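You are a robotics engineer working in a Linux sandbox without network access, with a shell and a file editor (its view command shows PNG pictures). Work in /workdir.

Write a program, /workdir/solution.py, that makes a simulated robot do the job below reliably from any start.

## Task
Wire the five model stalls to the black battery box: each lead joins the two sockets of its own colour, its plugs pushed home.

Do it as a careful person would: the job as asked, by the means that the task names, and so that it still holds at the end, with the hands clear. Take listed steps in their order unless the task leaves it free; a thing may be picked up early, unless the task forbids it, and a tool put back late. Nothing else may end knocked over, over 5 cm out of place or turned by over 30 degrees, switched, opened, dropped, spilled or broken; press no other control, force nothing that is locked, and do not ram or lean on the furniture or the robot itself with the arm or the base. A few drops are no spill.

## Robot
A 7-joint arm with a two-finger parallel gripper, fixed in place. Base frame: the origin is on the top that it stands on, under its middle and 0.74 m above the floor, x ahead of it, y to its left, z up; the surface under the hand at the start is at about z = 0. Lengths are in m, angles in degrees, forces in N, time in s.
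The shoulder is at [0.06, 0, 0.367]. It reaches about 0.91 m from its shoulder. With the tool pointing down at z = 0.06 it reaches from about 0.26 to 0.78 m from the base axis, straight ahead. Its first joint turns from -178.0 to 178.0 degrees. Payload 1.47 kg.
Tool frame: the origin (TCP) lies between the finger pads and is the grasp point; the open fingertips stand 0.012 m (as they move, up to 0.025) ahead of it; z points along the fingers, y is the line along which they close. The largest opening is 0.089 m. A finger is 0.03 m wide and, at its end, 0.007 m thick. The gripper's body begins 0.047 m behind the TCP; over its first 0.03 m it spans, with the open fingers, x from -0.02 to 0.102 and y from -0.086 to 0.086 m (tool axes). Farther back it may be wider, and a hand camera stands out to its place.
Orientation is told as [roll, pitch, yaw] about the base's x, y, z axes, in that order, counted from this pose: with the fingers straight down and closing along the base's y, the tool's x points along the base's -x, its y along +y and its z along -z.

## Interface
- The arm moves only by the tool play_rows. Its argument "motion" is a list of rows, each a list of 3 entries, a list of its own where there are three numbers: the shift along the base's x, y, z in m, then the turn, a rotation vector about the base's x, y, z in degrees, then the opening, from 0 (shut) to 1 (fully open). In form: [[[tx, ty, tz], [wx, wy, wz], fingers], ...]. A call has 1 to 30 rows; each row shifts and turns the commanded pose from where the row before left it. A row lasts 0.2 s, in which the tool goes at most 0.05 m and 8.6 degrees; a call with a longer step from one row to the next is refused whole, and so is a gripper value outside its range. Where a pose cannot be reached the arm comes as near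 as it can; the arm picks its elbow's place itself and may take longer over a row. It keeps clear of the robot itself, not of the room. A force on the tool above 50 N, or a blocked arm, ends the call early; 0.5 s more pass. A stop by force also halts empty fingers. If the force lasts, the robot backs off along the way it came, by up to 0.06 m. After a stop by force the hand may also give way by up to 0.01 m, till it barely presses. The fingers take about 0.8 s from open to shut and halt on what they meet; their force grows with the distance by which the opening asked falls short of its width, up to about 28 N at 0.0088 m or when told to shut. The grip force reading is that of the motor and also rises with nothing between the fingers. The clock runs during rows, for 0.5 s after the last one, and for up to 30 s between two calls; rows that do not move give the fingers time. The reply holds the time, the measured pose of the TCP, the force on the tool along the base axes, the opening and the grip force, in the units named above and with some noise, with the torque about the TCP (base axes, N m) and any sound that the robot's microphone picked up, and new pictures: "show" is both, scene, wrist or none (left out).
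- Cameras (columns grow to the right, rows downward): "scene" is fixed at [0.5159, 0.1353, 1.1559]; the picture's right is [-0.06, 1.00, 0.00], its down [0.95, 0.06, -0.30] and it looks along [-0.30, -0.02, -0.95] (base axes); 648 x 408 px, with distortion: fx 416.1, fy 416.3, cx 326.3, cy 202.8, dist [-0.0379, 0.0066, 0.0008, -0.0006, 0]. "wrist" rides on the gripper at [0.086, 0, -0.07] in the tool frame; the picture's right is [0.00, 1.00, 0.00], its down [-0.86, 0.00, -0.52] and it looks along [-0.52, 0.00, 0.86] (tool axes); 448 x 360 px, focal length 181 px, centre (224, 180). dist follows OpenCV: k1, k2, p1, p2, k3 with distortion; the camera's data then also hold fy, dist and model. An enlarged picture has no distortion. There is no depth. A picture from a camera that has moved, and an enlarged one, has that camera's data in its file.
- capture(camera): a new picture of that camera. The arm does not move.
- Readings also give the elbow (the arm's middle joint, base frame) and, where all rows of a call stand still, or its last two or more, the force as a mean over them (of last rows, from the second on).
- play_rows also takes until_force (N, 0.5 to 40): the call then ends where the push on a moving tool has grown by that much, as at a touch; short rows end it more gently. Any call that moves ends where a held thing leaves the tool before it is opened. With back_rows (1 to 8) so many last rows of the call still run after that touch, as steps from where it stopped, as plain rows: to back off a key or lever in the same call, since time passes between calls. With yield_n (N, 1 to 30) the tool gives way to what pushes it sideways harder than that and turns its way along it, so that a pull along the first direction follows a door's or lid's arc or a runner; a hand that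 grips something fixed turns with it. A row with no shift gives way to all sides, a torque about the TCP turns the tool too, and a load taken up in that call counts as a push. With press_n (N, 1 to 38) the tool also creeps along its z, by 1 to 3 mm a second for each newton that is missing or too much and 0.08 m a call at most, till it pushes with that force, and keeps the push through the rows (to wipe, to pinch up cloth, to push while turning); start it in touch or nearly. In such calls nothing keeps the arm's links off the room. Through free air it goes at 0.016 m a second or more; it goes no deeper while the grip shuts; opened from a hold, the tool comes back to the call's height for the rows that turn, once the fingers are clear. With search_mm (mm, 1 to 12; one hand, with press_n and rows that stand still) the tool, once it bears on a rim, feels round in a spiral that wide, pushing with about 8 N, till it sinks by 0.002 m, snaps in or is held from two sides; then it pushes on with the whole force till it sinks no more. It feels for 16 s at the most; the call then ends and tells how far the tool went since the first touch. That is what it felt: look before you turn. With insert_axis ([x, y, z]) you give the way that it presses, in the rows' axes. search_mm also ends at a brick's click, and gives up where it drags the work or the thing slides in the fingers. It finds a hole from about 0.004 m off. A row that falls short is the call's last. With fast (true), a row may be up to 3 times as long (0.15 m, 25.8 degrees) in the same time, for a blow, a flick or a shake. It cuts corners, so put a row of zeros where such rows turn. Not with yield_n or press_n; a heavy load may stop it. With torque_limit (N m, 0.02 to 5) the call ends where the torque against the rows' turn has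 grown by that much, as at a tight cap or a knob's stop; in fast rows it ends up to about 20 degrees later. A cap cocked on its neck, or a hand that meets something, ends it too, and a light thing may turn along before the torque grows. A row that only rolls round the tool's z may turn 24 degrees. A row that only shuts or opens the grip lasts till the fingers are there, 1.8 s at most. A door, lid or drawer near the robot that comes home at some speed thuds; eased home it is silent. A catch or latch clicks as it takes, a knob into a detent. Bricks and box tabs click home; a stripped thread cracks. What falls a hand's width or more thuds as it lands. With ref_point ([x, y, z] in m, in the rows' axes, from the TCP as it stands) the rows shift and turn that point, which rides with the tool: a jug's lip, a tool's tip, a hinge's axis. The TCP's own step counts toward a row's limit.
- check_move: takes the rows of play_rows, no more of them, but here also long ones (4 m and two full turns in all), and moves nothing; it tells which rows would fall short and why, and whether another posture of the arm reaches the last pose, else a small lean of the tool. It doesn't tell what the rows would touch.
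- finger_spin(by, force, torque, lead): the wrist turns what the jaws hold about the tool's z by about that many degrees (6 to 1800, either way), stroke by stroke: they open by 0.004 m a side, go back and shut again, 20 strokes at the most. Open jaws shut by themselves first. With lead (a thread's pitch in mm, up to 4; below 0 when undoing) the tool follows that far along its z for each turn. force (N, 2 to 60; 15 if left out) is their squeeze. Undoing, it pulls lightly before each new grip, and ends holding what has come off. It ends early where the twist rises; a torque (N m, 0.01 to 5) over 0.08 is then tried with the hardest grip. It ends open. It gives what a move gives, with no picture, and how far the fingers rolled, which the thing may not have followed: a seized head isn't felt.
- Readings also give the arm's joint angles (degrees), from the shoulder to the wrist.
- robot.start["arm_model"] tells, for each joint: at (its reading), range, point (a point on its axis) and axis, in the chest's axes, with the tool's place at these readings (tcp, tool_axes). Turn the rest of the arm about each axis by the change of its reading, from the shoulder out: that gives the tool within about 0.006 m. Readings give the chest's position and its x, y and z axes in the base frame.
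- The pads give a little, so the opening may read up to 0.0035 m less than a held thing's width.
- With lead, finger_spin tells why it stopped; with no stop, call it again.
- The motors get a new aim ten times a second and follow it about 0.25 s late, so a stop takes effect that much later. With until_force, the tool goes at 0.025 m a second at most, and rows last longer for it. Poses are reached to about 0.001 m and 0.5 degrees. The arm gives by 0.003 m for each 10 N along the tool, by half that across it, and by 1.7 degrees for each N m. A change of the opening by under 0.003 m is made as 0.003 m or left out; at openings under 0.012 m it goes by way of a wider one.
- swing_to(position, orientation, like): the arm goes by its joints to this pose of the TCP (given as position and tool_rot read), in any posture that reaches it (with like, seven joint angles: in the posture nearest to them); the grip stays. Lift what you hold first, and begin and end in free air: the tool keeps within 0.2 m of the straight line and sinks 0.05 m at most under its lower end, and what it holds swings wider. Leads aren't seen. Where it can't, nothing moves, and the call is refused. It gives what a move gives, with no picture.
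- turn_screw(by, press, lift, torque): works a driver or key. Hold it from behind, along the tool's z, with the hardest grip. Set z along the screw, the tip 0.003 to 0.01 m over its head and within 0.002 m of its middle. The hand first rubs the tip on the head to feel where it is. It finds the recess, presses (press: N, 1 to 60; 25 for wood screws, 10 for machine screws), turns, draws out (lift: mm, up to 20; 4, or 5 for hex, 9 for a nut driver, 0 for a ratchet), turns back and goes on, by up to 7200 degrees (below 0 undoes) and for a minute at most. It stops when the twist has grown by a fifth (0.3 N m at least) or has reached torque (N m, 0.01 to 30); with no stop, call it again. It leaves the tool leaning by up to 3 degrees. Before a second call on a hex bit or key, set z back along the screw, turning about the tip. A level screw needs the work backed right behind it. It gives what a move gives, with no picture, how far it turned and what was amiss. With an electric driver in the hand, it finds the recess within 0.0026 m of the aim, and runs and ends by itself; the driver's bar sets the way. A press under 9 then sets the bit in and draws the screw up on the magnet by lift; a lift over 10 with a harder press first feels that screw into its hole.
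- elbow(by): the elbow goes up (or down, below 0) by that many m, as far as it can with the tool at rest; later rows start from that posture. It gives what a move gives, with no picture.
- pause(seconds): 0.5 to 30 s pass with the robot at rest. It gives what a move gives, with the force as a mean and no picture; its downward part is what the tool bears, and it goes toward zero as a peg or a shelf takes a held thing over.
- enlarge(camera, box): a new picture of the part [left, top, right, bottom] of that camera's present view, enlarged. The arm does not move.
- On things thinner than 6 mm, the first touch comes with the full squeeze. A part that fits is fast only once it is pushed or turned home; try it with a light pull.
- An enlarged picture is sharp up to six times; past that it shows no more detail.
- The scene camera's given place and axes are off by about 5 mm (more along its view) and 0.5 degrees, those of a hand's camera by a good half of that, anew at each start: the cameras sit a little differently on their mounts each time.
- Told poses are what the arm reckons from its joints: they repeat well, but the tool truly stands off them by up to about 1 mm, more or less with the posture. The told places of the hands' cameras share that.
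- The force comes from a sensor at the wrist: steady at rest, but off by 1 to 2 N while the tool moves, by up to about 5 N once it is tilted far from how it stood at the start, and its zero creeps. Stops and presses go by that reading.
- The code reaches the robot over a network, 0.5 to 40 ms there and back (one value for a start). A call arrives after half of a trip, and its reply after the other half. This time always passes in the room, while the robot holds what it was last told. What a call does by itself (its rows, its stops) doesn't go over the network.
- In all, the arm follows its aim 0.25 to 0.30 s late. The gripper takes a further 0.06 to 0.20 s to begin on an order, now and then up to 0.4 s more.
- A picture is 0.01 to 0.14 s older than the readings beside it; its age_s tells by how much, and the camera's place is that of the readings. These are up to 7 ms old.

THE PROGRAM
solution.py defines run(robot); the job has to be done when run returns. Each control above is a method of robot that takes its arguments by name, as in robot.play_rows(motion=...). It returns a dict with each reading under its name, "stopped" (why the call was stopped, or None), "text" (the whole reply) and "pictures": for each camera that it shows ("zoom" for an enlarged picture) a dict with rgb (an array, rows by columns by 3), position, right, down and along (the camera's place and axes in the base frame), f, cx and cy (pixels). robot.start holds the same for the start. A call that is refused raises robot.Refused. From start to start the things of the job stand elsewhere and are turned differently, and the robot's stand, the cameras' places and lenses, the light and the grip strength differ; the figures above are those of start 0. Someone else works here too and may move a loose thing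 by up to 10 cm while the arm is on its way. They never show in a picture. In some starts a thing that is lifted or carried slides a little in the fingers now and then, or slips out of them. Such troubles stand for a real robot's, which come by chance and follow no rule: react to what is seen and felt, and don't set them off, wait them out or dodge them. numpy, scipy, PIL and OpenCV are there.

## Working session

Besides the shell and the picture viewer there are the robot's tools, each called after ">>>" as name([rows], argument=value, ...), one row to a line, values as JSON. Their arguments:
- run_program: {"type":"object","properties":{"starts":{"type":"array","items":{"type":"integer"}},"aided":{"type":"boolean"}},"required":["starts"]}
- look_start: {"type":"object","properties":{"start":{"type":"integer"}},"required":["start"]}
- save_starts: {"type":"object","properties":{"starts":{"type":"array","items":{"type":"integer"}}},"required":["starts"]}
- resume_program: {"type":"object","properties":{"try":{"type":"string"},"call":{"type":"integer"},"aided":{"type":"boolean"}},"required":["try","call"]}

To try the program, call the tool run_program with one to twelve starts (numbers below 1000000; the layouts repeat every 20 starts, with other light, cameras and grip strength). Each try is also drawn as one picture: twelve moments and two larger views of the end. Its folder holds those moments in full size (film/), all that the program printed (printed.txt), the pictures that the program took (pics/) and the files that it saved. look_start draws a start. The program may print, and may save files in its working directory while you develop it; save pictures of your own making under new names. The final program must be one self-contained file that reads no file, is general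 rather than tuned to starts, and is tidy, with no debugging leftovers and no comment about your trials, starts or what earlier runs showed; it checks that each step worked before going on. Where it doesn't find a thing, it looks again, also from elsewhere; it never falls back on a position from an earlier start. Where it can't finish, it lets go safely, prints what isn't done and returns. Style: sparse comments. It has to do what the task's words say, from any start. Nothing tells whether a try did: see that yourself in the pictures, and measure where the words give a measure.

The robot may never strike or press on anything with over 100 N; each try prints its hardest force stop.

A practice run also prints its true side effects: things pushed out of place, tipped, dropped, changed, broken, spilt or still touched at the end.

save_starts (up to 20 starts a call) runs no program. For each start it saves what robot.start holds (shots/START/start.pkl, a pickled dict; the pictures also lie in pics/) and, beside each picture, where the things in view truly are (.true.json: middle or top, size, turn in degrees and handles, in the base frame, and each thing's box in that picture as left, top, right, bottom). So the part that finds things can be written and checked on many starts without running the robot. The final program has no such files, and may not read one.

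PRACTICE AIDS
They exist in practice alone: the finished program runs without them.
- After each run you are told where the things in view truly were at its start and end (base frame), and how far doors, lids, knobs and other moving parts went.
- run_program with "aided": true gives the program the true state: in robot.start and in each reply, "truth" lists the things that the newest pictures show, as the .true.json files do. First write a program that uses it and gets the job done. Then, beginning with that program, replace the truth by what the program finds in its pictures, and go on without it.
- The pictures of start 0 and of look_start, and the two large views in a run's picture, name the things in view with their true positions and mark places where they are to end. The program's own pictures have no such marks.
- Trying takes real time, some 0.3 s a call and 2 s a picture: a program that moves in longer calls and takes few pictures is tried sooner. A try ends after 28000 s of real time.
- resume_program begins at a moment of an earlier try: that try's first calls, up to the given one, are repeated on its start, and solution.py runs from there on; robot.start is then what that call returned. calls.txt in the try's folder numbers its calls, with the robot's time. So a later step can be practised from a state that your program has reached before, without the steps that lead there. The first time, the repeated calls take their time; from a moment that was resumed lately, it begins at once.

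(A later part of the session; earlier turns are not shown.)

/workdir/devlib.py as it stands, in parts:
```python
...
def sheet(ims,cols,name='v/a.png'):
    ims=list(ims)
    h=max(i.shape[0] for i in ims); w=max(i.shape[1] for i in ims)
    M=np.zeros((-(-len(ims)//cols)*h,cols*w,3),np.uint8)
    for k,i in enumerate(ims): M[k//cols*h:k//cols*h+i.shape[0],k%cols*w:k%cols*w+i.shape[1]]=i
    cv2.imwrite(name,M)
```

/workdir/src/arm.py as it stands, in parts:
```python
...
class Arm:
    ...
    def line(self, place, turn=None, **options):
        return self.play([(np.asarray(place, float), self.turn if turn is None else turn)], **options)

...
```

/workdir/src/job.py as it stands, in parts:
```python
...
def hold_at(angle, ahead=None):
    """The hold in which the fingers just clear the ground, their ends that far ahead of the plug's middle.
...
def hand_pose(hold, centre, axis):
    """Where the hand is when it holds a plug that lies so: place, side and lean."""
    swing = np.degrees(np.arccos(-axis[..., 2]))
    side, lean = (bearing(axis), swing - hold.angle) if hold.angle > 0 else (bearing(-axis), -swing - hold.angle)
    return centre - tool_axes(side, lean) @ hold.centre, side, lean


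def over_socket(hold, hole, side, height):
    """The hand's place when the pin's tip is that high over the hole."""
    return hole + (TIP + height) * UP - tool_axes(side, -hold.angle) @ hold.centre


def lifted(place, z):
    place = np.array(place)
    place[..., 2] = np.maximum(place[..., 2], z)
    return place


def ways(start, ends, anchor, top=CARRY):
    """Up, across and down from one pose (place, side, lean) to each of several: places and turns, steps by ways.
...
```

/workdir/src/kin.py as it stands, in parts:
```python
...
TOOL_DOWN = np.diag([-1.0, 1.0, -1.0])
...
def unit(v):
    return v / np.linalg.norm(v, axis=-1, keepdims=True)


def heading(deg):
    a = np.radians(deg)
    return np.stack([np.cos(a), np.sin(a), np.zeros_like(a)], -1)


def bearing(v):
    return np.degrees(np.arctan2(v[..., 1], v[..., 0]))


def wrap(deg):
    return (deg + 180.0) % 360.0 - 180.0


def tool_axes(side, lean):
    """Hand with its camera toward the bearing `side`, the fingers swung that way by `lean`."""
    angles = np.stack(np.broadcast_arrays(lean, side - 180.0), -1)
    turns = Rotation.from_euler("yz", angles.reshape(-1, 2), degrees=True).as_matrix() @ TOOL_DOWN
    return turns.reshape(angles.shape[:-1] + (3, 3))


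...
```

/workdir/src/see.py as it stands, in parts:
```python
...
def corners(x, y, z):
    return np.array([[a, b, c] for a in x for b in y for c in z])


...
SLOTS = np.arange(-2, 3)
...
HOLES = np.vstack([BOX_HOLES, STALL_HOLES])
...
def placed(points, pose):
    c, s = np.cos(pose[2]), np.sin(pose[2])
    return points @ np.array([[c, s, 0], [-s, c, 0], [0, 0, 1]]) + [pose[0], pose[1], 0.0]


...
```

```bash
cd /workdir && sed -n 330,600p src/job.py; cat exp9.py; cat devlib.py sh.py tr.py
```

```text
        bend = np.tile(np.arange(-75.0, 76.0, 15.0), len(spots))
        spots = np.repeat(spots, 11, 0)
        axes = heading(bearing(spots - other) + bend)
        places, sides, leans = hand_pose(work, spots, axes)
        turns = tool_axes(sides, leans)
        hard, soft = np.reshape([terrain.sink(self.open_hand[::5], p, t) for p, t in zip(places, turns)], (-1, 2)).T
        turned = wrap(bearing(np.sign(hold.angle) * axes) - start[1])
        slack = np.clip(0.25 - np.linalg.norm((spots - other)[:, :2], axis=1), 0, 1)
        cost = (10 * soft + 2 * np.linalg.norm(spots - start[0], axis=1) + (turned / 200) ** 2 + (bend / 50) ** 2
                + (slack / 0.05) ** 2)
        keep = [k for k in np.argsort(cost) if hard[k] < 0.0005][:300]
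        ready_sides, ready, ready_cost = self.clear_sides(work, socket)
        if not keep or not len(ready):
            return []
        ready_q, strain = kin.postures(ready, tool_axes(ready_sides, -work.angle))
        laid_q, laid_strain = kin.postures(places[keep], turns[keep])
        wind = np.degrees(laid_q[..., 6, None] - ready_q[..., 6].ravel())
        onward = (0.5 * (strain + 2 * ready_cost).ravel() + (wind / 150) ** 2).min(2)
        cost[keep] += (0.5 * laid_strain + onward).min(0)
        keep = np.tile(sorted(keep, key=lambda k: cost[k])[:40], 2)
        cost, turned = cost[keep], turned[keep]
        turned[len(keep) // 2:] -= np.copysign(360, turned[len(keep) // 2:])
        cost[len(keep) // 2:] += 2
        ends, _, leans = hand_pose(hold, spots[keep], axes[keep])
        way = whole = ways(start, (ends, start[1] + turned, leans), self.anchor(colour))
        if hold.angle > 0:
            share = np.linspace(0, 1, 4)[:, None]
            whole = (np.r_[way[0], ends + share[..., None] * (places[keep] - ends)],
                     np.r_[way[1], tool_axes(sides[keep], leans + share * (90 - work.angle - leans))])
        cost += 0.3 * kin.track(self.arm.q, *whole)[1]
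        cost += [np.inf if terrain.sink(self.open_hand, p, t)[0] > 0.002 else 0 for p, t in zip(ends, way[1][-1])]
        log('shifts', work.angle, [(spots[keep][k].round(3), int(bearing(axes[keep][k])), int(bend[keep][k]), int(turned[k]), round(cost[k], 1)) for k in np.argsort(cost)[:1]])  # DEV
        return [(cost[k], list(zip(way[0][:, k], way[1][:, k]))) for k in np.argsort(cost) if np.isfinite(cost[k])]

    def direct_plan(self, plug, socket, anchor, most):
        """The cheapest grasp, up to that cost, from which the plug goes straight to the socket."""
        best = None
        for angle in DIRECT:
            hold, extra = hold_at(angle), (angle - WORK) / 15
            for cost, pose, q in self.grasps(plug, hold) if extra + 1 < most else []:
                if cost + extra + 1 < most:
                    for more, _ in self.carries(pose, q, hold, socket, anchor)[:1]:
                        if cost + extra + more < most:
                            best, most = (hold, pose, q), cost + extra + more
        log('direct', most)  # DEV
        return best

    def shifting_plan(self, plug):
        """The cheapest grasp from above."""
        plans = []
        for angle in FROM_ABOVE:
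            extra = abs(angle - 75) / 60
            if not plans or min(plan[0] for plan in plans) > extra + 0.5:
                aheads = (0.009, 0.0, -0.009) if abs(angle) == 90 else (np.copysign(0.009, 90 - abs(angle)), 0.0)
                holds = [hold_at(angle, ahead) for ahead in aheads]
                plans += [(cost + extra + n, hold, pose, q) for n, hold in enumerate(holds)
                          for cost, pose, q in self.grasps(plug, hold)]
        return min(plans, key=lambda plan: plan[0])[1:] if plans else None

    # Handling

    def here(self):
        return (self.arm.place, *side_and_lean(self.arm.turn))

    def sight(self, colour, plug, zoom=2.5, rise=0.0005):
        """The plug's pose from one close view, its slope taken as known and its height as known to `rise`."""
        view = self.view(plug.centre, zoom)
        patch = Patch(view, view.tints[colour], self.usable(view, colour), plug.centre)
        seen = fit_plug([patch], plug.centre, plug.axis, (0.02, 0.02, rise, 1.0, 0.01), (0.006, 0.003, 0.0012))
        log('sight', ((seen.centre - plug.centre) * 1000).round(1), round(wrap(bearing(seen.axis) - bearing(plug.axis))), round(seen.match, 2), plug_error(colour, seen))  # DEV
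        if seen.match < 0.4:
            raise Stuck(f"the {colour} plug is no longer where it was seen")
        return seen

    def close_on(self, plug, hold, over):
        """Comes down on a plug from that height, feels for the ground and shuts; gives the hold it got."""
        arm = self.arm
        place, side, lean = hand_pose(hold, plug.centre, plug.axis)
        turn = tool_axes(side, lean)
        hard = self.terrain.sink(self.open_hand, place, turn)[0]
        if hard > 0.004:
            raise Stuck("there is no room round the plug")
        low = place + max(hard, 0) * UP
        if not arm.play([(low + z * UP, turn) for z in sorted({over, min(over, 0.007)})[::-1]], step=0.015):
            raise Stuck("the hand was stopped over the plug")
        touched = not arm.line(low - 0.003 * UP, step=0.002, until_force=3)
        arm.line(arm.place + 0.0008 * UP if touched else low)
        log('touch', touched, ((arm.tcp - place) * 1000).round(1))  # DEV
        if not 0.0095 < arm.fingers(0.0) < 0.0135:
            raise Stuck("the fingers missed the plug")
        short = arm.tcp[2] - place[2]
        return hold._replace(centre=hold.centre - short * turn[2]) if short > 0.002 else hold

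    def pick(self, colour, plug, hold, pose, q):
        self.arm.set_width(OPEN_WIDTH)
        if not self.goto(pose[0] + 0.06 * UP, tool_axes(*pose[1:]), q):
            raise Stuck(f"the hand cannot be brought over the {colour} plug")
        return self.close_on(self.sight(colour, plug), hold, 0.03)

    def regrip(self, colour, hold, work):
        """Sets the plug down and, with the fingers kept close beside it, tilts the hand to the hold `work`."""
        arm = self.arm
        axis = heading(side_and_lean(arm.turn)[0])
        plug = Plug(arm.place + arm.turn @ hold.centre, axis * np.sign(hold.angle), 1.0)
        plug.centre[2] = self.terrain.at(self.terrain.ground, plug.centre) + 0.006
        self.expected[colour] = plug.centre
        if not arm.line(arm.place - 0.014 * UP, step=0.002, until_force=2.5):
            arm.line(arm.place + 0.0005 * UP)
        if hold.angle < 0:
            raise Stuck(f"the {colour} plug was laid down to be taken the other way round")
        arm.fingers(0.0132)
        poses = [hand_pose(hold_at(a, 0.015 * np.sin(np.radians(a)) - 0.002), plug.centre + 0.001 * UP, axis)
                 for a in np.linspace(min(hold.angle, 90), work.angle, 6)]
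        if not arm.play([(place, tool_axes(side, lean)) for place, side, lean in poses]):
            raise Stuck("the hand was stopped as it tilted")
        held_log(self, colour, 'tilted')  # DEV
        seen = self.sight(colour, plug, 3.0, 0.02)
        shift = seen.centre - plug.centre
        if abs(wrap(bearing(seen.axis) - bearing(axis))) > 17 or np.linalg.norm(shift) > 0.013:
            raise Stuck(f"the {colour} plug sprang away")
        seen = self.sight(colour, plug, 3.0)
        arm.set_width(0.0165)
        return self.close_on(plug._replace(centre=plug.centre + (seen.centre - plug.centre) @ axis * axis), work, 0.002)

    def let_go(self):
        self.arm.fingers(0.02)
        self.rise()

    def run_way(self, colour, options, short):
        """Follows the best way that is in the arm's reach, ending that much above its end."""
        arm = self.arm
        for k in sorted({*range(4), *range(4, 24, 3)}):
            if k < len(options) and arm.in_reach(options[k][1]):
                *poses, (place, turn) = options[k][1]
                done = arm.play(poses + [(place + short * UP, turn)] if short else poses)
                if arm.opening < 0.009:
                    self.expected[colour] = arm.tcp * [1, 1, 0]
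                    raise Stuck(f"the {colour} plug slipped out of the fingers")
                if not done:
                    raise Stuck("the arm was stopped on its way")
                return True
        return False

    def push_home(self, touch):
        """Feels the pin into the hole and pushes till the plug has snapped in and goes no farther."""
        arm = self.arm
        arm.heard = ""
        arm.line(touch - 0.006 * UP, step=0.002, until_force=6)
        log('contact', ((arm.tcp - touch) * 1000).round(1), arm.heard)  # DEV
        if arm.tcp[2] > touch[2] - 0.0025:
            reply = arm.still(10, press_n=10, search_mm=5, insert_axis=[0, 0, -1])
            arm.rebase()
            log('search', ((arm.tcp - touch) * 1000).round(1), arm.heard, str(reply["stopped"])[:90])  # DEV
        force = 16
        while force < 40:
            before, snapped = arm.tcp[2], "snap" in arm.heard
            arm.line(np.array([*arm.place[:2], touch[2] - 0.014 - force / 4000]), step=0.001, until_force=force)
            arm.rebase()
            log('push', force, ((arm.tcp - touch) * 1000).round(1), arm.heard)  # DEV
            if snapped and before - arm.tcp[2] < 0.0007:
                return True
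            force += 2 if "snap" in arm.heard else 10
        return "snap" in arm.heard

    def plug_in(self, colour, hold, socket):
        """From high over the socket; true if the plug is home, else the hand is up again with it."""
        arm = self.arm
        sights = self.track([self.view(self.holes()[socket], 1.6)])
        held_log(self, colour, 'high')  # DEV
        side = side_and_lean(arm.turn)[0]
        if not arm.line(over_socket(hold, self.holes()[socket], side, 0.05)):
            raise Stuck("the hand was stopped over the socket")
        self.track([self.view(self.holes()[socket], 1.6)])
        touch = over_socket(hold, self.holes()[socket], side, 0.0)
        if not arm.play([(touch + 0.02 * UP, arm.turn), (touch + 0.007 * UP, arm.turn)], step=0.015):
            raise Stuck("the hand was stopped over the socket")
        held_log(self, colour, 'prepush')  # DEV
        home = self.push_home(touch)
        held_log(self, colour, 'pushed')  # DEV
        if not home:
            arm.line(touch + 0.03 * UP, step=0.004)
        return home

    def step(self, colour, tries):
        """Takes one loose plug of a lead to its socket."""
        plugs = sorted(self.find(colour), key=lambda p: np.linalg.norm(p.centre[:2] - self.pose[:2]))
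        plug, holes, anchor = plugs[0], self.holes(), self.anchor(colour)
        other = anchor if anchor is not None else plugs[1].centre if plugs[1:] else plug.centre - 0.1 * plug.axis
        # The first plug lies well for any socket, so it goes to the one that is hemmed in more.
        socket = min(self.empty(colour), key=lambda k: 0.1 * (abs(SLOTS[k % 5]) == 2) + 0.1 * np.linalg.norm(holes[k] - other))
        self.redraw(but=plug)
        plan = self.direct_plan(plug, socket, anchor, 7.0 + 4 * tries)
        ready = plan is not None
        plan = plan or self.shifting_plan(plug)
        if plan is None:
            raise Stuck(f"the {colour} plug lies out of the fingers' reach")
        log('plan', socket, ready, plan[0].angle, np.degrees(plan[2]).round())  # DEV
        hold = self.pick(colour, plug, *plan)
        held_log(self, colour, 'gripped')  # DEV
        for _ in range(3):
            if ready and self.run_way(colour, self.carries(self.here(), self.arm.q, hold, socket, anchor), 0):
                if self.plug_in(colour, hold, socket):
                    self.seated.add(socket)
                    self.loose[colour] = []
                    away = other - holes[socket]
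                    self.expected[colour] = holes[socket] + away * min(1, 0.25 / np.linalg.norm(away))
                    return
                print(f"the {colour} plug did not go home")
            options = []
            for work in map(hold_at, (WORK, 42.0)):
                if not options or options[0][0] > 5:
                    more = self.shifts(colour, hold, work, socket, other)
                    if more and (not options or more[0][0] + 1 < options[0][0]):
                        options, chosen = more, work
            if not self.run_way(colour, options, 0.01):
                break
            ready, hold = True, self.regrip(colour, hold, chosen)
            held_log(self, colour, 'regripped')  # DEV
        raise Stuck(f"the arm finds no way with the {colour} plug")

    def order(self):
        """Board by board, the lead nearest to the model first, so that none is dragged over another."""
        across = {c: unplaced(self.expected[c], self.pose)[1] if c in self.expected else 1.0 for c in COLOURS}
        crowd = {c: sum(y * across[c] > 0 for y in across.values()) for c in COLOURS}
        return sorted(COLOURS, key=lambda c: (crowd[c], abs(across[c])))

    def work(self):
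        self.calibrate(self.survey())
        for board in sorted(self.terrain.boards, key=lambda b: -b[:, 1].mean()):
            middle = np.array([*board.mean(0), 0.0])
            for afresh in (False, True):
                views = self.stereo(middle, 1.6, afresh)
                for colour in COLOURS:
                    if len(self.loose[colour]) < 2:
                        self.plugs_in(views, colour, middle)
                here = [c for c in self.expected if np.linalg.norm(self.expected[c] - middle) < 0.2]
                if len(here) >= round(cv2.contourArea(np.float32(board)) / 0.025):
                    break
        for colour in self.order():
            tries = 0
            while self.empty(colour) and tries < 4:
                log('=====', colour, self.arm.state['time'])  # DEV
                try:
                    self.step(colour, tries)
                except Stuck as trouble:
                    tries += 1
                    print(trouble)
                    log('STUCK', trouble)  # DEV
                self.let_go()


def run(robot):
    robot = Spy(robot)  # DEV
    job = Job(robot)
    job.work()
    job.stereo(np.array([*job.pose[:2], 0]), 1.8)  # DEV
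    final_log(job)  # DEV
    print("seated", len(job.seated))

VARS = [(90, -0.021, 0.0, -40), (90, -0.023, 0.0, -40), (90, -0.019, 0.0, -40), (90, -0.022, 0.0, -45), (90, -0.02, 0.0, -35), (95, -0.021, 0.0, -45), (85, -0.02, 0.0, -40)]
def pin_axis(a): return np.array([np.sin(np.radians(a)), 0, np.cos(np.radians(a))])
def true_hold(job, colour, tag, sign=0):
    a = job.arm
    job.view(a.tcp + a.axes @ np.array([0.003, 0, 0.026]), 5.0)
    T = [t for t in TRUTH['now'] if t['name'] == colour + ' plug']
    t = min(T, key=lambda t: np.linalg.norm(np.array(t['centre']) - a.tcp))
    side, lean = side_and_lean(a.axes)
    ang = min([t['tilt'] - lean, -t['tilt'] - lean], key=lambda x: abs(x - sign))
    c = (np.array(t['centre']) - a.tcp) @ a.axes + 0.001 * pin_axis(ang)
    log('  held', tag, (c * 1000).round(1), 'a', round(ang, 1), 'tilt', t['tilt'], 'lean', round(lean, 1), 'world', t['centre'], 'pic', TRUTH['n'] - 1)
    return Hold(c * [1, 0, 1], ang)
def do_plug(job, colour, var):
    arm, terrain = job.arm, job.terrain
    a0, ahead, width, L0 = var; sink = L0; s_end, a_end = -8, 15
    plugs = sorted(job.find(colour), key=lambda p: np.linalg.norm(p.centre[:2] - job.pose[:2]))
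    plug, holes, anchor = plugs[0], job.holes(), job.anchor(colour)
    other = anchor if anchor is not None else plugs[1].centre if plugs[1:] else plug.centre - 0.1 * plug.axis
    socket = min(job.empty(colour), key=lambda k: np.linalg.norm(holes[k] - other))
    job.redraw(but=plug)
    for a in (a0,):
        hold = hold_at(a, ahead)
        g = job.grasps(plug, hold)
        if g: break
    else: raise Stuck('no grasp')
    fingers = arm.fingers; arm.fingers = lambda w: fingers(w or width)
    try: hold = job.pick(colour, plug, hold, *g[0][1:])
    finally: arm.fingers = fingers
    arm.still(3)
    log('VAR', colour, a, ahead, width, sink, 'grip', arm.opening, arm.state['finger_force'])
    hold = true_hold(job, colour, 'gripped', hold.angle)
    way = np.sign(unplaced(plug.centre, job.pose)[1])
    edge = placed(np.array([0.0435, way * 0.112, 0.069]), job.pose)
    side = np.degrees(job.pose[2]); out = heading(side)
    def pose(P, arm0, a, L, S):
        turn = tool_axes(side, L)
        extra = np.degrees(np.arctan2(arm0[0], arm0[2])) - hold.angle
        return S - turn @ (P + np.linalg.norm(arm0) * pin_axis(a + extra)), turn
    def pivot():
        P = hold.centre - (0.013 - 0.5 * (0.015 - hold.centre[0] + 0.013)) * pin_axis(hold.angle)
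        return P, hold.centre + 0.0205 * pin_axis(hold.angle) - P
    first = pose(*pivot(), hold.angle, L0, edge - 0.008 * out - 0.007 * UP)
    start = job.here()
    turned = (side - start[1]) % 360 - np.array([0, 360])
    places, tt = ways(start, (np.array([first[0]] * 2), start[1] + turned, L0), anchor)
    cost = 0.5 * arm.kin.track(arm.q, places, tt)[1] + (turned / 200) ** 2
    log('RES station', cost.round(1))
    options = [(cost[k], list(zip(places[:, k], tt[:, k]))) for k in np.argsort(cost) if np.isfinite(cost[k])]
    if not job.run_way(colour, options, 0.03): raise Stuck('no way to the roof')
    job.robot.enlarge(camera='scene', box=[130, 120, 500, 340])
    hold = true_hold(job, colour, 'over', hold.angle)
    P, arm0 = pivot()
    arm.line(*pose(P, arm0, hold.angle, L0, edge - 0.008 * out - 0.007 * UP), step=0.01)
    for u in np.linspace(0, 1, 5):
        a = hold.angle + (a_end - hold.angle) * u
        L = L0 + (s_end - a_end - L0) * u
        arm.line(*pose(P, arm0, a, L, edge - 0.0025 * out - (0.007 - 0.004 * u) * UP), step=0.002)
        f = np.array(arm.state['ft_force'])
        log('RES s', round(a + L), 'a', round(a), 'F', round(f @ heading(side), 1), f[2])
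        now = true_hold(job, colour, 'arc', a + 8).angle
    arm.play([(arm.place - 0.004 * out, arm.turn), (arm.place - 0.004 * out + 0.025 * UP, arm.turn)], step=0.005)
    hold = true_hold(job, colour, 'done', now)
    if hold.angle > 42: raise Stuck('pivot failed')
    if not job.run_way(colour, job.carries(job.here(), arm.q, hold, socket, anchor), 0): raise Stuck('no way to the socket')
    if not job.plug_in(colour, hold, socket): raise Stuck('not home')
    job.seated.add(socket)
    job.loose[colour] = []
    away = other - holes[socket]
    job.expected[colour] = holes[socket] + away * min(1, 0.25 / np.linalg.norm(away))
def run(robot):
    robot = Spy(robot)
    job = Job(robot); arm = job.arm
    job.calibrate(job.survey())
    for board, cs in zip(sorted(job.terrain.boards, key=lambda b: b[:, 1].mean()), (('yellow', 'green'), ('white', 'red'))):
        middle = np.array([*board.mean(0), 0.0])
        views = job.stereo(middle, 1.6)
        for c in cs: job.plugs_in(views, c, middle)
    n = int(abs(job.pose[0]) * 1e4)
    for c in ('yellow', 'yellow', 'white', 'white', 'red', 'red'):
        n += 1
        log('=====', c, arm.state['time'])
        try: job.step(c, 1) if len(job.empty(c)) == 2 else do_plug(job, c, VARS[n % 7])
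        except Stuck as e: log('STUCK', e)
        arm.fingers(0.02)
        ok = arm.line(arm.place - 0.07 * arm.turn[:, 2], until_force=3) and arm.line(lifted(arm.place, HIGH), until_force=3)
        if not ok: log('STUCK hooked', arm.tcp); robot.capture(camera='scene'); break
    job.stereo(np.array([*job.pose[:2], 0]), 1.8)
    final_log(job)
import pickle,glob,sys,time
src=''.join(open(f'src/{n}.py').read() for n in open('order.txt').read().split())
exec(compile(src,'all','exec'))
log=lambda *a:None
plug_error=lambda *a:''
np.set_printoptions(precision=4,suppress=True,linewidth=170)
def L(f): return pickle.load(open(f,'rb'))
def V(f,mount=np.zeros(6)):
    p=L(f); v=View(p,p['tcp'],p['R'],p['opening'],mount); v.truth=p.get('truth'); return v
PAL={'white':(255,255,255),'red':(0,0,255),'yellow':(0,255,255),'green':(0,255,0),'blue':(255,60,0)}
def tintpic(v):
    o=sum(v.tints[c][...,None]*np.array(PAL[c]) for c in COLOURS)+(1-v.clear)[...,None]*np.array([80,0,80])
    return np.uint8(np.clip(o,0,255))
def sheet(ims,cols,name='v/a.png'):
    ims=list(ims)
    h=max(i.shape[0] for i in ims); w=max(i.shape[1] for i in ims)
    M=np.zeros((-(-len(ims)//cols)*h,cols*w,3),np.uint8)
    for k,i in enumerate(ims): M[k//cols*h:k//cols*h+i.shape[0],k%cols*w:k%cols*w+i.shape[1]]=i
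    cv2.imwrite(name,M)
import sys,pickle,cv2,numpy as np
r=sys.argv[1]; ims=[]
for k in sys.argv[2:]:
    im=pickle.load(open(f'runs/{r}/v{int(k):03d}.pkl','rb'))['rgb'][...,::-1].copy()
    cv2.putText(im,k,(4,18),0,.6,(0,255,255),2); ims.append(im)
cols=3 if len(ims)>4 else 2
h,w=ims[0].shape[:2]; M=np.zeros((-(-len(ims)//cols)*h,cols*w,3),np.uint8)
for k,i in enumerate(ims): M[k//cols*h:k//cols*h+h,k%cols*w:k%cols*w+w]=cv2.resize(i,(w,h))
cv2.imwrite('v/a.png',M)
import sys,pickle,glob,numpy as np
r,name=sys.argv[1],sys.argv[2]
last=None
for f in sorted(glob.glob(f'runs/{r}/v*.pkl')):
    t=pickle.load(open(f,'rb')).get('truth') or []
    cur=[(np.round(x['centre'],4).tolist(),x.get('tilt'),x.get('yaw')) for x in t if x['name']==name]
    if cur and cur!=last: print(f[-7:-4],cur); last=cur
```

View /workdir/start0/pics/000_scene.png

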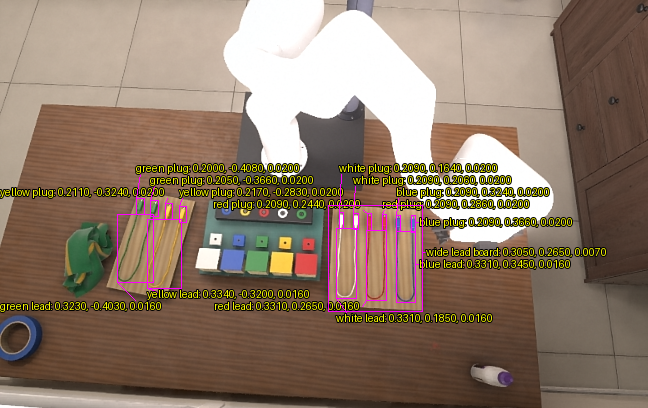

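```bash
cd /workdir && ls runs | tr '\n' ' '; echo; ls runs/014_start4 | grep -v pkl; ls runs/014_start4/film; grep -H FINAL runs/01[0-4]*/log.txt
```

```text
002_start0 003_start0 004_start0 005_start0 006_start0 007_start0 007_start1 007_start12 007_start19 007_start27 007_start4 008_start0 009_start0 010_start0 011_start0 011_start12 011_start4 012_start4 013_start4 014_start0 014_start1 014_start10 014_start12 014_start2 014_start3 014_start4 014_start5 014_start6 014_start7 014_start8 014_start9 015_start0 015_start3 015_start4 015_start5 015_start7 015_start9 016_start0 016_start3 016_start4 016_start5 016_start7 016_start9 017_start0 017_start3 017_start4 017_start7 018_start0 018_start3 018_start4 018_start7 019_start0 019_start3 019_start4 019_start7 020_start0 020_start3 020_start4 020_start7 
calls.txt
film
film.png
log.txt
pics
printed.txt
solution.py
00_0s.png
01_31s.png
02_73s.png
03_100s.png
04_153s.png
05_191s.png
06_253s.png
07_315s.png
08_393s.png
09_488s.png
10_645s.png
11_762s.png
runs/014_start0/log.txt:FINAL white3:OUT white5:OUT red2:OUT red9:OUT yellow1:OUT yellow8:OUT green4:OUT green7:OUT blue0:OUT blue6:OUT cpu 41
runs/014_start1/log.txt:FINAL white3:OUT white5:OUT red2:OUT red9:OUT yellow1:1 yellow8:OUT green4:OUT green7:OUT blue0:OUT blue6:OUT cpu 33
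runs/014_start10/log.txt:FINAL white3:OUT white5:OUT red2:OUT red9:OUT yellow1:OUT yellow8:OUT green4:OUT green7:OUT blue0:OUT blue6:OUT cpu 33
runs/014_start12/log.txt:FINAL white3:OUT white5:OUT red2:OUT red9:OUT yellow1:OUT yellow8:OUT green4:OUT green7:OUT blue0:OUT blue6:OUT cpu 39
runs/014_start2/log.txt:FINAL white3:3 white5:OUT red2:OUT red9:OUT yellow1:1 yellow8:OUT green4:-0 green7:0 blue0:OUT blue6:1 cpu 44
runs/014_start3/log.txt:FINAL white3:OUT white5:OUT red2:OUT red9:OUT yellow1:OUT yellow8:OUT green4:OUT green7:OUT blue0:OUT blue6:OUT cpu 42
runs/014_start4/log.txt:FINAL white3:-0 white5:OUT red2:1 red9:OUT yellow1:-0 yellow8:1 green4:3 green7:0 blue0:1 blue6:0 cpu 31
runs/014_start5/log.txt:FINAL white3:OUT white5:OUT red2:OUT red9:OUT yellow1:OUT yellow8:OUT green4:OUT green7:OUT blue0:OUT blue6:OUT cpu 44
runs/014_start6/log.txt:FINAL white3:OUT white5:OUT red2:OUT red9:OUT yellow1:OUT yellow8:OUT green4:OUT green7:OUT blue0:OUT blue6:OUT cpu 41
runs/014_start7/log.txt:FINAL white3:OUT white5:OUT red2:OUT red9:OUT yellow1:OUT yellow8:OUT green4:OUT green7:OUT blue0:OUT blue6:OUT cpu 42
runs/014_start8/log.txt:FINAL white3:OUT white5:OUT red2:OUT red9:OUT yellow1:OUT yellow8:OUT green4:OUT green7:OUT blue0:OUT blue6:OUT cpu 35
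runs/014_start9/log.txt:FINAL white3:1 white5:OUT red2:1 red9:1 yellow1:1 yellow8:3 green4:1 green7:1 blue0:1 blue6:0 cpu 35
```

```bash
cd /workdir && cat > fin.py <<'E'
import sys,glob,pickle,cv2,numpy as np
ims=[]
for r in sys.argv[1:]:
    fs=sorted(glob.glob(f'runs/{r}/v*.pkl'))[-2:]
    for f in fs:
        im=pickle.load(open(f,'rb'))['rgb'][...,::-1].copy(); cv2.putText(im,r[4:],(4,18),0,.6,(0,255,255),2); ims.append(cv2.resize(im,(448,360)))
cols=4; M=np.zeros((-(-len(ims)//cols)*360,cols*448,3),np.uint8)
for k,i in enumerate(ims): M[k//cols*360:k//cols*360+360,k%cols*448:k%cols*448+448]=i
cv2.imwrite('v/a.png',M)
E
python3 fin.py 014_start9 014_start4 014_start2 011_start0; python3 -c "import mujoco" ; python3 -c "import numba"; which gcc cc g++ clang
```

```text
Traceback (most recent call last):
  File "<string>", line 1, in <module>
    import numba
ModuleNotFoundError: No module named 'numba'
which: no gcc in (/usr/local/sbin:/usr/local/bin:/usr/sbin:/usr/bin:/sbin:/bin)
which: no cc in (/usr/local/sbin:/usr/local/bin:/usr/sbin:/usr/bin:/sbin:/bin)
which: no g++ in (/usr/local/sbin:/usr/local/bin:/usr/sbin:/usr/bin:/sbin:/bin)
which: no clang in (/usr/local/sbin:/usr/local/bin:/usr/sbin:/usr/bin:/sbin:/bin)
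```

View /workdir/v/a.png

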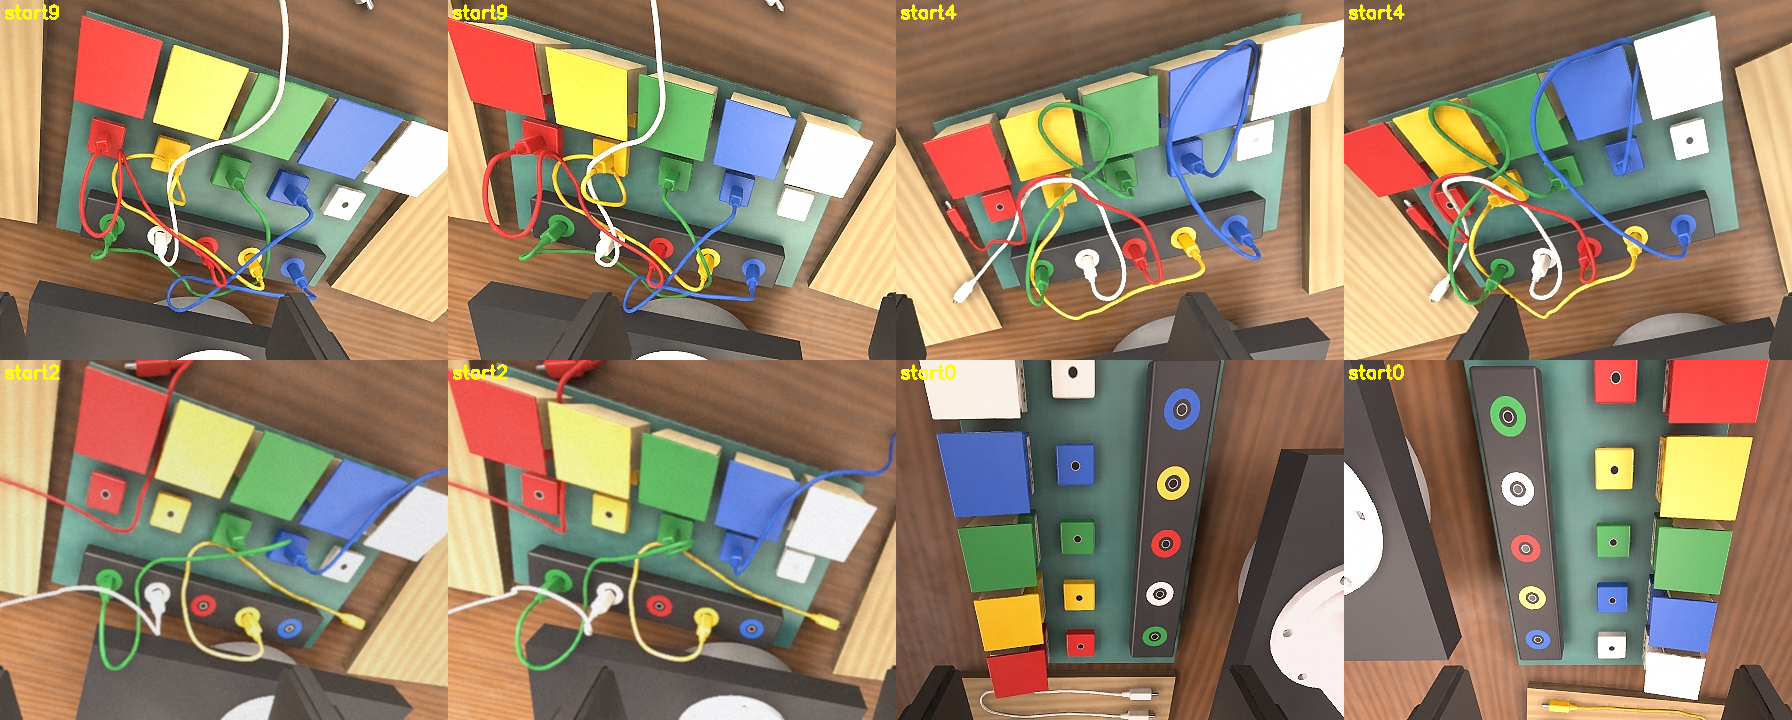

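```bash
cd /workdir && python3 -c "import mujoco; print(mujoco.__version__)"; sed -n 20,34p runs/020_start4/calls.txt | cut -c1-260; python3 - <<'E'
import pickle
t=pickle.load(open('runs/020_start4/v012.pkl','rb'))['truth']
for x in t:
    if 'yellow' in x['name'] or 'model' in x['name']: print(x)
E
grep -v '#' runs/020_start4/log.txt | cut -c1-200 | head -50
```

```text
3.10.0
20 29.4 s swing_to
21 30.5 s play_rows
22 30.5 s enlarge
23 32.8 s play_rows
24 32.9 s enlarge
25 40.0 s swing_to
26 41.3 s play_rows
27 41.3 s enlarge
28 42.8 s play_rows
29 42.8 s enlarge
30 50.9 s swing_to
31 52.6 s play_rows
32 52.6 s enlarge
33 54.7 s play_rows
34 56.6 s play_rows
{'name': 'yellow lead', 'centre': [0.284, -0.191, 0.016], 'corners': [[0.183, -0.183, 0.02], [0.189, -0.225, 0.02], [0.366, -0.197, 0.016], [0.365, -0.167, 0.016]], 'top_z': 0.02}
{'name': 'yellow plug', 'centre': [0.161, -0.186, 0.02], 'size': [0.012, 0.012, 0.048], 'yaw': -82.0, 'tilt': 90, 'foot_top_z': [0.014, 0.026]}
{'name': 'yellow plug', 'centre': [0.166, -0.228, 0.02], 'size': [0.012, 0.012, 0.048], 'yaw': -82.0, 'tilt': 90, 'foot_top_z': [0.014, 0.026]}
model [0.328 0.048 0.   ] 0.6887549
calibrate 41 [-0.0009  0.0029 -0.0005 -0.0017 -0.0003  0.0051  0.3325  0.0483  0.0182] [0.2686 0.7633 1.0159]
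sockets {'white': (3, 5), 'red': (2, 9), 'yellow': (1, 8), 'green': (4, 7), 'blue': (0, 6)}
plugs yellow [(array([ 0.169, -0.228,  0.02 ]), -171, 5, 0.89, 'err[3.7 0.1 0.3]mm 5deg'), (array([ 0.163, -0.187,  0.021]), -171, 4, 0.87, 'err[ 3.2 -0.5  0.5]mm 5deg')]
plugs green [(array([ 0.179, -0.311,  0.02 ]), -172, 4, 0.94, 'err[2.9 0.1 0.2]mm 4deg'), (array([ 0.173, -0.27 ,  0.02 ]), -172, 4, 0.93, 'err[2.5 0.6 0.1]mm 4deg')]
plugs white [(array([0.207, 0.261, 0.02 ]), -180, 8, 0.93, 'err[ 1.9  0.6 -0.4]mm 8deg'), (array([0.205, 0.303, 0.02 ]), -179, 7, 0.9, 'err[2.1 0.6 0.2]mm 7deg')]
plugs red [(array([0.199, 0.383, 0.016]), -179, -8, 0.84, 'err[ 0.1  0.7 -3.9]mm 9deg'), (array([0.201, 0.34 , 0.016]), -177, -8, 0.83, 'err[-0.2  0.2 -4.3]mm 8deg')]
===== yellow 32.8
plugs yellow [(array([ 0.168, -0.228,  0.019]), -172, -2, 0.9, 'err[ 3.2  0.  -1.5]mm 2deg'), (array([ 0.163, -0.186,  0.019]), -173, -1, 0.88, 'err[ 2.8 -0.2 -1.3]mm 1deg')]
grasp 30.0 -173 60 -0.0006 0.0
carries 1 [(-75, 97, 1.3, 0.0), (-70, 102, 1.3, 0.0)]
grasp 36.0 -173 54 -0.0007 0.0
direct 1.545036831376859
plan 1 True 30.0 [-14.  40. -12. 136. -25.  61. 170.]
sight [-0.7  0.2  0. ] 1 0.87 err[ 2.1 -0.1  0. ]mm 0deg
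touch True [-0.1 -0.1  0.5]
  held gripped [-7.1  0.4 28.5] 30 world [ 0.16   -0.1861  0.02  ] pic 13
carries 1 [(-75, 97, 1.3, 0.0), (-70, 102, 1.3, 0.0)]
track [0, 1, 2, 3, 4, 6, 7, 8, 9] 9 [-0.0851 -0.0036 -0.8038]
  held high [-6.9  0.2 28.7] 31 world [ 0.264 -0.004  0.168] pic 15
track [0, 1, 2, 6, 7, 8, 9] 7 [-0.5881 -0.4308  0.3052]
  held prepush [-6.9  0.2 28. ] 31 world [ 0.263 -0.005  0.07 ] pic 17
contact [ 0.1  0.2 -3.1] 
push 16 [ 0.1  0.3 -7.6] snap
push 18 [ 0.1  0.2 -7.7] snap
  held pushed [-6.5 -0.2 28.7] 30 world [ 0.263 -0.005  0.055] pic 18
===== yellow 83.6
plugs yellow [(array([ 0.23 , -0.179,  0.016]), -131, -1, 0.91, 'err[ 1.1 -0.4 -4.2]mm 82deg')]
grasp 90 -131 0 -0.0013 0.0
sight [-1.1  1.6  0. ] -1 0.86 err[0.  1.3 0. ]mm 83deg
touch True [ 0.6 -0.3  1. ]
VAR yellow 90 -0.023 0.0 -40 grip 0.012 27.7
  held gripped [25.7  0.2 20.1] a 90.0 tilt 90 lean -0.0 world [0.228, -0.179, 0.02] pic 22
RES station [ inf 27.8]
  held over [25.1 -0.5 19.8] a 90.0 tilt 50 lean -40.0 world [0.353, -0.064, 0.106] pic 24
RES s 50 a 90 F 1.0 -0.2
  held arc [24.7  0.4 20.2] a 90.0 tilt 50 lean -40.0 world [0.358, -0.065, 0.076] pic 25
RES s 36 a 71 F -1.4 -2.6
  held arc [25.5 -0.5 22.7] a 79.0 tilt 43 lean -36.0 world [0.362, -0.064, 0.08] pic 26
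RES s 21 a 52 F -2.5 -1.3
  held arc [23.1 -0.1 27.4] a 58.9 tilt 27 lean -31.9 world [0.366, -0.064, 0.083] pic 27
RES s 6 a 34 F -2.8 -1.9
  held arc [21.2  0.3 31.1] a 40.6 tilt 13 lean -27.6 world [0.371, -0.065, 0.084] pic 28
RES s -8 a 15 F -3.8 -0.2
  held arc [17.3  0.7 33.6] a 22.6 tilt 1 lean -23.6 world [0.375, -0.065, 0.085] pic 29
  held done [17.   0.8 34. ] a 22.1 tilt 1 lean -23.1 world [0.373, -0.065, 0.11] pic 30
carries 8 [(0, -1, 21.9, 0.0), (5, 3, 21.9, 0.0)]
track [0, 3, 4, 6, 7, 8, 9] 7 [ 0.68   -0.3828 -1.7435]
  held high [16.8 -0.4 33.8] 22 world [0.34  0.112 0.152] pic 32
track [2, 4, 8, 9] 4 [-0.4404  0.5119  4.2921]
```

```bash
cd /workdir && cat > t13.py <<'E'
import pickle,glob,numpy as np,sys,re
np.set_printoptions(precision=3,suppress=True,linewidth=200)
for r in sys.argv[1:]:
    seen={}
    for f in sorted(glob.glob(f'runs/{r}/v*.pkl')):
        p=pickle.load(open(f,'rb')); T=p.get('truth') or []
        if p['opening']<0.05: continue
        for c in ('yellow','green','white','red','blue'):
            L=[t for t in T if t['name']==c+' lead']; P=[t for t in T if t['name']==c+' plug']
            if L and L[0]['top_z']>0.03:
                key=round(L[0]['top_z'],2)
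                if seen.get(c)!=key:
                    seen[c]=key
                    print(r[4:],f[-7:-4],c,'top',L[0]['top_z'],'c',L[0]['corners'],[(t['centre'],t['tilt'],t['yaw']) for t in P])
E
python3 t13.py 020_start0 020_start3 020_start4 020_start7 019_start7 | cut -c1-300 | sed 's/0\././g; s/, /,/g' | head -40
```

```text
start0 019 yellow top .099 c [[.205,-.101,.079],[.301,-.274,.023],[.385,-.181,.061],[.359,-.11,.083]] [([.205,-.102,.056],1,25.0),([.282,-.285,.021],85,-6.0)]
start3 019 yellow top .1 c [[.208,-.06,.079],[.305,-.225,.024],[.389,-.139,.062],[.361,-.065,.083]] [([.208,-.06,.056],1,24.0),([.285,-.235,.022],84,-63.0)]
start4 019 yellow top .106 c [[.243,-.161,.02],[.243,-.161,.02],[.311,.064,.056],[.295,.064,.086]] [([.263,-.005,.056],0,15.0),([.228,-.178,.02],90,41.0)]
start4 037 yellow top .103 c [[.262,-.005,.079],[.262,-.005,.083],[.368,.048,.023],[.34,.112,.069]] [([.262,-.005,.056],0,15.0),([.34,.113,.042],0,18.0)]
start7 019 yellow top .099 c [[.194,.045,.099],[.314,-.128,.03],[.366,-.058,.061],[.333,.049,.076]] [([.195,.036,.056],1,69.0),([.296,-.141,.024],75,-55.0)]
start7 040 white top .1 c [[.184,.143,.079],[.343,.146,.084],[.369,.21,.054],[.272,.296,.02]] [([.251,.306,.02],90,-117.0),([.183,.143,.057],2,169.0)]
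start7 057 white top .112 c [[.184,.142,.079],[.231,-.028,.035],[.301,.006,.084],[.184,.142,.079]] [([.257,-.015,.029],71,96.0),([.184,.142,.057],1,169.0)]
start7 068 white top .099 c [[.183,.141,.079],[.229,-.027,.028],[.283,.022,.064],[.183,.141,.079]] [([.255,-.016,.028],73,102.0),([.183,.141,.057],2,168.0)]
start7 092 red top .097 c [[.263,.179,.038],[.433,.152,.017],[.44,.169,.026],[.255,.228,.022]] [([.423,.133,.01],71,6.0),([.294,.231,.022],90,94.0)]
```

```bash
mkdir -p /workdir/sim && cd /workdir && cat > sim/cs.py <<'E'
"""My own rough model of the leads, for planning only."""
import numpy as np, mujoco, cv2, sys, os
os.chdir('/workdir'); exec(open('devlib.py').read())
COL={'white':(150,150,150),'red':(0,0,255),'yellow':(0,190,220),'green':(0,160,0),'blue':(255,60,0)}
SOCK={'white': (3, 5), 'red': (2, 9), 'yellow': (1, 8), 'green': (4, 7), 'blue': (0, 6)}
def quat(R): return Rotation.from_matrix(R).as_quat()[[3,0,1,2]]
def f(v): return ' '.join(f'{x:.6g}' for x in np.ravel(v))
def u_nodes(n,leg=0.17,r=0.021):
    s=np.linspace(0,2*leg+np.pi*r,n+1); out=[]
    for t in s:
        if t<leg: out.append([t,-r,0])
        elif t<leg+np.pi*r: a=(t-leg)/r; out.append([leg+r*np.sin(a),-r*np.cos(a),0])
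        else: out.append([leg-(t-leg-np.pi*r),r,0])
    return np.array(out)
class Sim:
    def __init__(s,pose,leads,boards,EI=1.5e-5,rho=0.012,mp=0.005,n=24,damp=0.03,fl=0.0,mu=0.6,dt=0.002,hand=True):
        s.pose=np.array(pose); s.names=list(leads); s.n=n
        x=[f'<mujoco><option timestep="{dt}" integrator="implicitfast" cone="elliptic" jacobian="sparse"/><size memory="50M"/><default><geom friction="{mu} .005 .0001" solref=".006 1" contype="1" conaffinity="0"/></default><worldbody><geom type="plane" size="2 2 .1"/>']
        for (bx,by,yaw,w) in boards: x.append(f'<geom type="box" pos="{bx} {by} .007" euler="0 0 {yaw}" size=".125 {w/2} .007"/>')
        x.append('<geom type="box" pos="-.03 .0375 .05" size=".163 .1775 .05"/><geom type="cylinder" pos=".06 0 .2" size=".065 .2"/>')
        x.append(f'<body name="model" pos="{pose[0]} {pose[1]} 0" euler="0 0 {np.degrees(pose[2])}"><geom type="box" pos="0 0 .008" size=".105 .165 .008"/><geom type="box" pos="-.07 0 .029" size=".025 .135 .013"/>')
        for k in SLOTS:
            x.append(f'<geom type="box" pos=".01 {.064*k} .022" size=".016 .016 .006"/><geom type="box" pos=".074 {.064*k} .042" size=".022 .026 .026"/><geom type="box" pos=".072 {.064*k} .074" euler="0 -12 0" size=".029 .029 .002"/>')
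        x.append('</body>')
        hg='contype="1" conaffinity="0"' if hand else 'contype="0" conaffinity="0"'
        x.append('<body name="hand" mocap="true" pos=".4 0 .8">')
        for sg in (-1,1):
            x.append(f'<geom {hg} type="box" pos="0 {sg*.0112} .002" size=".015 .0035 .022"/><geom {hg} type="box" pos="0 {sg*.022} -.026" size=".012 .011 .012"/><geom {hg} type="box" pos="0 {sg*.04} -.052" size=".012 .026 .012"/>')
        x.append(f'<geom {hg} type="box" pos="0 0 -.062" size=".023 .052 .015"/><geom {hg} type="box" pos="0 0 -.111" size=".038 .052 .034"/><geom {hg} type="box" pos="-.045 0 -.104" size=".012 .025 .02"/><geom {hg} type="box" pos=".0925 0 -.087" euler="0 -31 0" size=".0135 .0125 .014"/><geom {hg} type="capsule" fromto=".09 0 -.095 .037 0 -.125" size=".005"/><geom {hg} type="cylinder" pos="0 0 -.2" size=".05 .055"/></body>')
        eq=[];ex=[]
        for c,(cx,cy,yaw) in leads.items():   # cx,cy: midway between the plug centres; yaw: direction of the U
            P=u_nodes(n); l=np.linalg.norm(np.diff(P,axis=0),axis=1); k=EI/l.mean(); C='contype="1" conaffinity="1"'
            R=Rotation.from_euler('z',yaw,degrees=True).as_matrix()
            def plug(name): return f'<geom name="{name}" {C} type="box" size=".013 .006 .006" mass="{mp*.8}"/><geom {C} type="capsule" fromto="-.013 0 0 -.0205 0 0" size=".0025" mass="{mp*.15}"/><geom {C} type="capsule" fromto=".013 0 0 .021 0 0" size=".003" mass="{mp*.05}"/>'
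            p0=np.array([cx,cy,.02])+R@[0,-.021,0]
            x.append(f'<body name="{c}0" pos="{f(p0)}" euler="0 0 {yaw}"><freejoint/>{plug(c+"g0")}')
            J=f'<joint type="ball" stiffness="{k}" damping="{k*damp}" armature="2e-7" frictionloss="{fl}"/>'
            for i in range(n):
                pos=[.023,0,0] if i==0 else P[i]-P[i-1]
                x.append(f'<body name="{c}s{i}" pos="{f(pos)}">{J}<geom {C} type="capsule" fromto="0 0 0 {f(P[i+1]-P[i])}" size=".0018" mass="{rho*l[i]}"/>')
            x.append(f'<body name="{c}1" pos="{f(P[n]-P[n-1]-[.023,0,0])}"><joint type="ball" pos=".023 0 0" stiffness="{k}" damping="{k*damp}" armature="2e-7" frictionloss="{fl}"/>{plug(c+"g1")}</body>'+'</body>'*(n+1))
            for e in (0,1):
                x.append(f'<body name="{c}m{e}" mocap="true"/>'); eq.append(f'<weld name="{c}w{e}" body1="{c}m{e}" body2="{c}{e}" relpose="0 0 0 1 0 0 0" active="false" solref=".005 1" torquescale=".05"/>')
        x.append('</worldbody><equality>'+''.join(eq)+'</equality></mujoco>')
        s.m=mujoco.MjModel.from_xml_string(''.join(x)); s.d=mujoco.MjData(s.m); s.held=None; s.hand=(np.array([.4,0,.8]),TOOL_DOWN); s.set_hand(*s.hand); s.fmax=0; s.wait(.3)
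    def mid(s,name): return s.m.body(name).mocapid[0]
    def set_hand(s,p,R):
        s.hand=(p,R); i=s.mid('hand'); s.d.mocap_pos[i]=p; s.d.mocap_quat[i]=quat(R)
        if s.held:
            c,e,rp,rR=s.held; i=s.mid(f'{c}m{e}'); s.d.mocap_pos[i]=p+R@rp; s.d.mocap_quat[i]=quat(R@rR)
    def plug(s,c,e): b=s.d.body(f'{c}{e}'); return b.xpos.copy(),-b.xmat.reshape(3,3)[:,0].copy()
    def nodes(s,c): return np.array([s.d.body(f'{c}s{i}').xpos for i in range(s.n)]+[s.plug(c,1)[0]-.023*s.plug(c,1)[1]])
    def wait(s,t):
        for _ in range(int(t/s.m.opt.timestep)): mujoco.mj_step(s.m,s.d)
    def grab(s,c,e):
        b=s.d.body(f'{c}{e}'); p,R=s.hand; M=R.T@b.xmat.reshape(3,3)
        ax=unit(M[:,0]*[1,0,1]); y=max([sg*M[:,j] for j in (1,2) for sg in (1,-1)],key=lambda v:v[1])
        fix=Rotation.align_vectors([ax,[0,1,0]],[M[:,0],y])[0].as_matrix()
        s.held=(c,e,R.T@(b.xpos-p)*[1,0,1],fix@M); s.set_hand(p,R); s.d.eq_active[s.m.equality(f'{c}w{e}').id]=1
    def pivot(s,hold):
        c,e,rp,rR=s.held; now=np.degrees(np.arctan2(-rR[0,0],-rR[2,0]))
        for u in np.linspace(0,1,200):
            s.held=(c,e,rp+(hold.centre-rp)*u,Rotation.from_euler('y',(hold.angle-now)*u,degrees=True).as_matrix()@rR); s.set_hand(*s.hand); s.wait(.006)
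    def release(s,seat=True):
        c,e=s.held[:2]; s.held=None
        if not seat: s.d.eq_active[s.m.equality(f'{c}w{e}').id]=0
    def jump(s,p,R): s.set_hand(np.array(p,float),R); s.wait(.004)
    def move(s,poses,v=.17,w=35,watch=None):
        for p,R in poses:
            p0,R0=s.hand; tw=Rotation.from_matrix(R@R0.T).as_rotvec()
            T=max(np.linalg.norm(p-p0)/v,np.degrees(np.linalg.norm(tw))/w,.02); n=int(T/s.m.opt.timestep/2)
            Rs=Rotation.from_rotvec(np.outer(np.arange(1,n+1)/n,tw)).as_matrix()@R0
            for k in range(n):
                s.set_hand(p0+(p-p0)*(k+1)/n,Rs[k]); mujoco.mj_step(s.m,s.d,2)
                if k%20==0:
                    F=s.d.efc_force[:s.d.ne].reshape(-1,6)[:,:3]
                    if len(F): s.fmax=max(s.fmax,np.linalg.norm(F,axis=1).max())
    def draw(s,label='',px=700):
        im=np.full((int(.72*px),int(.9*px),3),255,np.uint8)
        top=lambda p:np.int32(np.stack([(.45-(p[...,1]-s.pose[1]))*px,(.65-p[...,0])*px],-1))
        side=lambda p:np.int32(np.stack([(.45-(p[...,1]-s.pose[1]))*px,(.715-p[...,2])*px],-1))
        for g in range(s.m.ngeom):
            if s.m.geom_type[g]==6 and s.m.geom_bodyid[g]<=2:
                P=s.d.geom_xpos[g]+corners(*[(-a,a) for a in s.m.geom_size[g]])@s.d.geom_xmat[g].reshape(3,3).T
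                if P[:,2].min()<.3: cv2.polylines(im,[cv2.convexHull(top(P))],True,(200,200,200) if s.m.geom_bodyid[g]<2 else (255,200,200))
                if s.m.geom_bodyid[g]==1: cv2.polylines(im,[cv2.convexHull(side(P))],True,(200,200,200))
        for c in s.names:
            for k in SOCK[c]: cv2.circle(im,tuple(top(placed(HOLES[k],s.pose)).tolist()),4,COL[c],1)
            N=s.nodes(c)
            for pr in (top,side):
                for a,b in zip(N,N[1:]): cv2.line(im,tuple(pr(a).tolist()),tuple(pr(b).tolist()),COL[c],1 if a[2]<.05 or pr is side else 2 if a[2]<.1 else 3,cv2.LINE_AA)
                for e in (0,1):
                    p,a=s.plug(c,e); cv2.line(im,tuple(pr(p-.013*a).tolist()),tuple(pr(p+.013*a).tolist()),COL[c],6); cv2.line(im,tuple(pr(p-.023*a).tolist()),tuple(pr(p+.023*a).tolist()),(0,0,0),1)
        cv2.putText(im,label,(4,16),0,.5,(0,0,0),1); return im
E
cat > sim/c1.py <<'E'
exec(open('/workdir/sim/cs.py').read())
import itertools
CASES={4:((.3325,.0483,.0182),(.1635,-.207,8),0,1,-75,(.228,-.178,-131,.106))}
ims=[]
for EI,mp,fl in [(5e-6,.005,0),(1.5e-5,.005,0),(5e-5,.005,0),(1.5e-5,.01,0),(1.5e-5,.005,1e-4),(5e-5,.01,3e-4)]:
    pose,lead,_,sock,side,real=CASES[4]; t=time.time()
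    s=Sim(pose,{'yellow':lead},[(.27,-.235,8,.17)],EI=EI,mp=mp,fl=fl)
    c,a=s.plug('yellow',1); hold=hold_at(30.); st=hand_pose(hold,c,heading(bearing(a)))
    s.jump(st[0],tool_axes(*st[1:])); s.grab('yellow',1)
    end=over_socket(hold,placed(HOLES[sock],pose),np.array([side*1.]),-.01)
    P,T=ways(st,(end,np.array([st[1]+wrap(side-st[1])]),-30),None)
    s.move(list(zip(P[:,0],T[:,0]))); s.release(); s.move([(lifted(s.hand[0],.3),s.hand[1])]); s.wait(1)
    b,a=s.plug('yellow',0); print(EI,mp,fl,b,round(bearing(a)),s.nodes('yellow')[:,2].max().round(3),round(time.time()-t,1),s.d.time)
    ims.append(s.draw(f'{EI} {mp} {fl}'))
sheet(ims,3)
E
python3 sim/c1.py
```

```text
5e-06 0.005 0 [ 0.1662 -0.2278  0.02  ] -172 0.06 2.0 7.987999999999342
1.5e-05 0.005 0 [ 0.166  -0.2282  0.02  ] -176 0.049 1.5 7.987999999999342
5e-05 0.005 0 [ 0.1655 -0.2285  0.02  ] -172 0.055 1.4 7.987999999999342
1.5e-05 0.01 0 [ 0.1662 -0.228   0.02  ] -174 0.057 1.5 7.987999999999342
1.5e-05 0.005 0.0001 [ 0.1659 -0.2282  0.02  ] -176 0.05 1.8 7.987999999999342
5e-05 0.01 0.0003 [ 0.166 -0.228  0.02 ] -170 0.051 1.6 7.987999999999342
```

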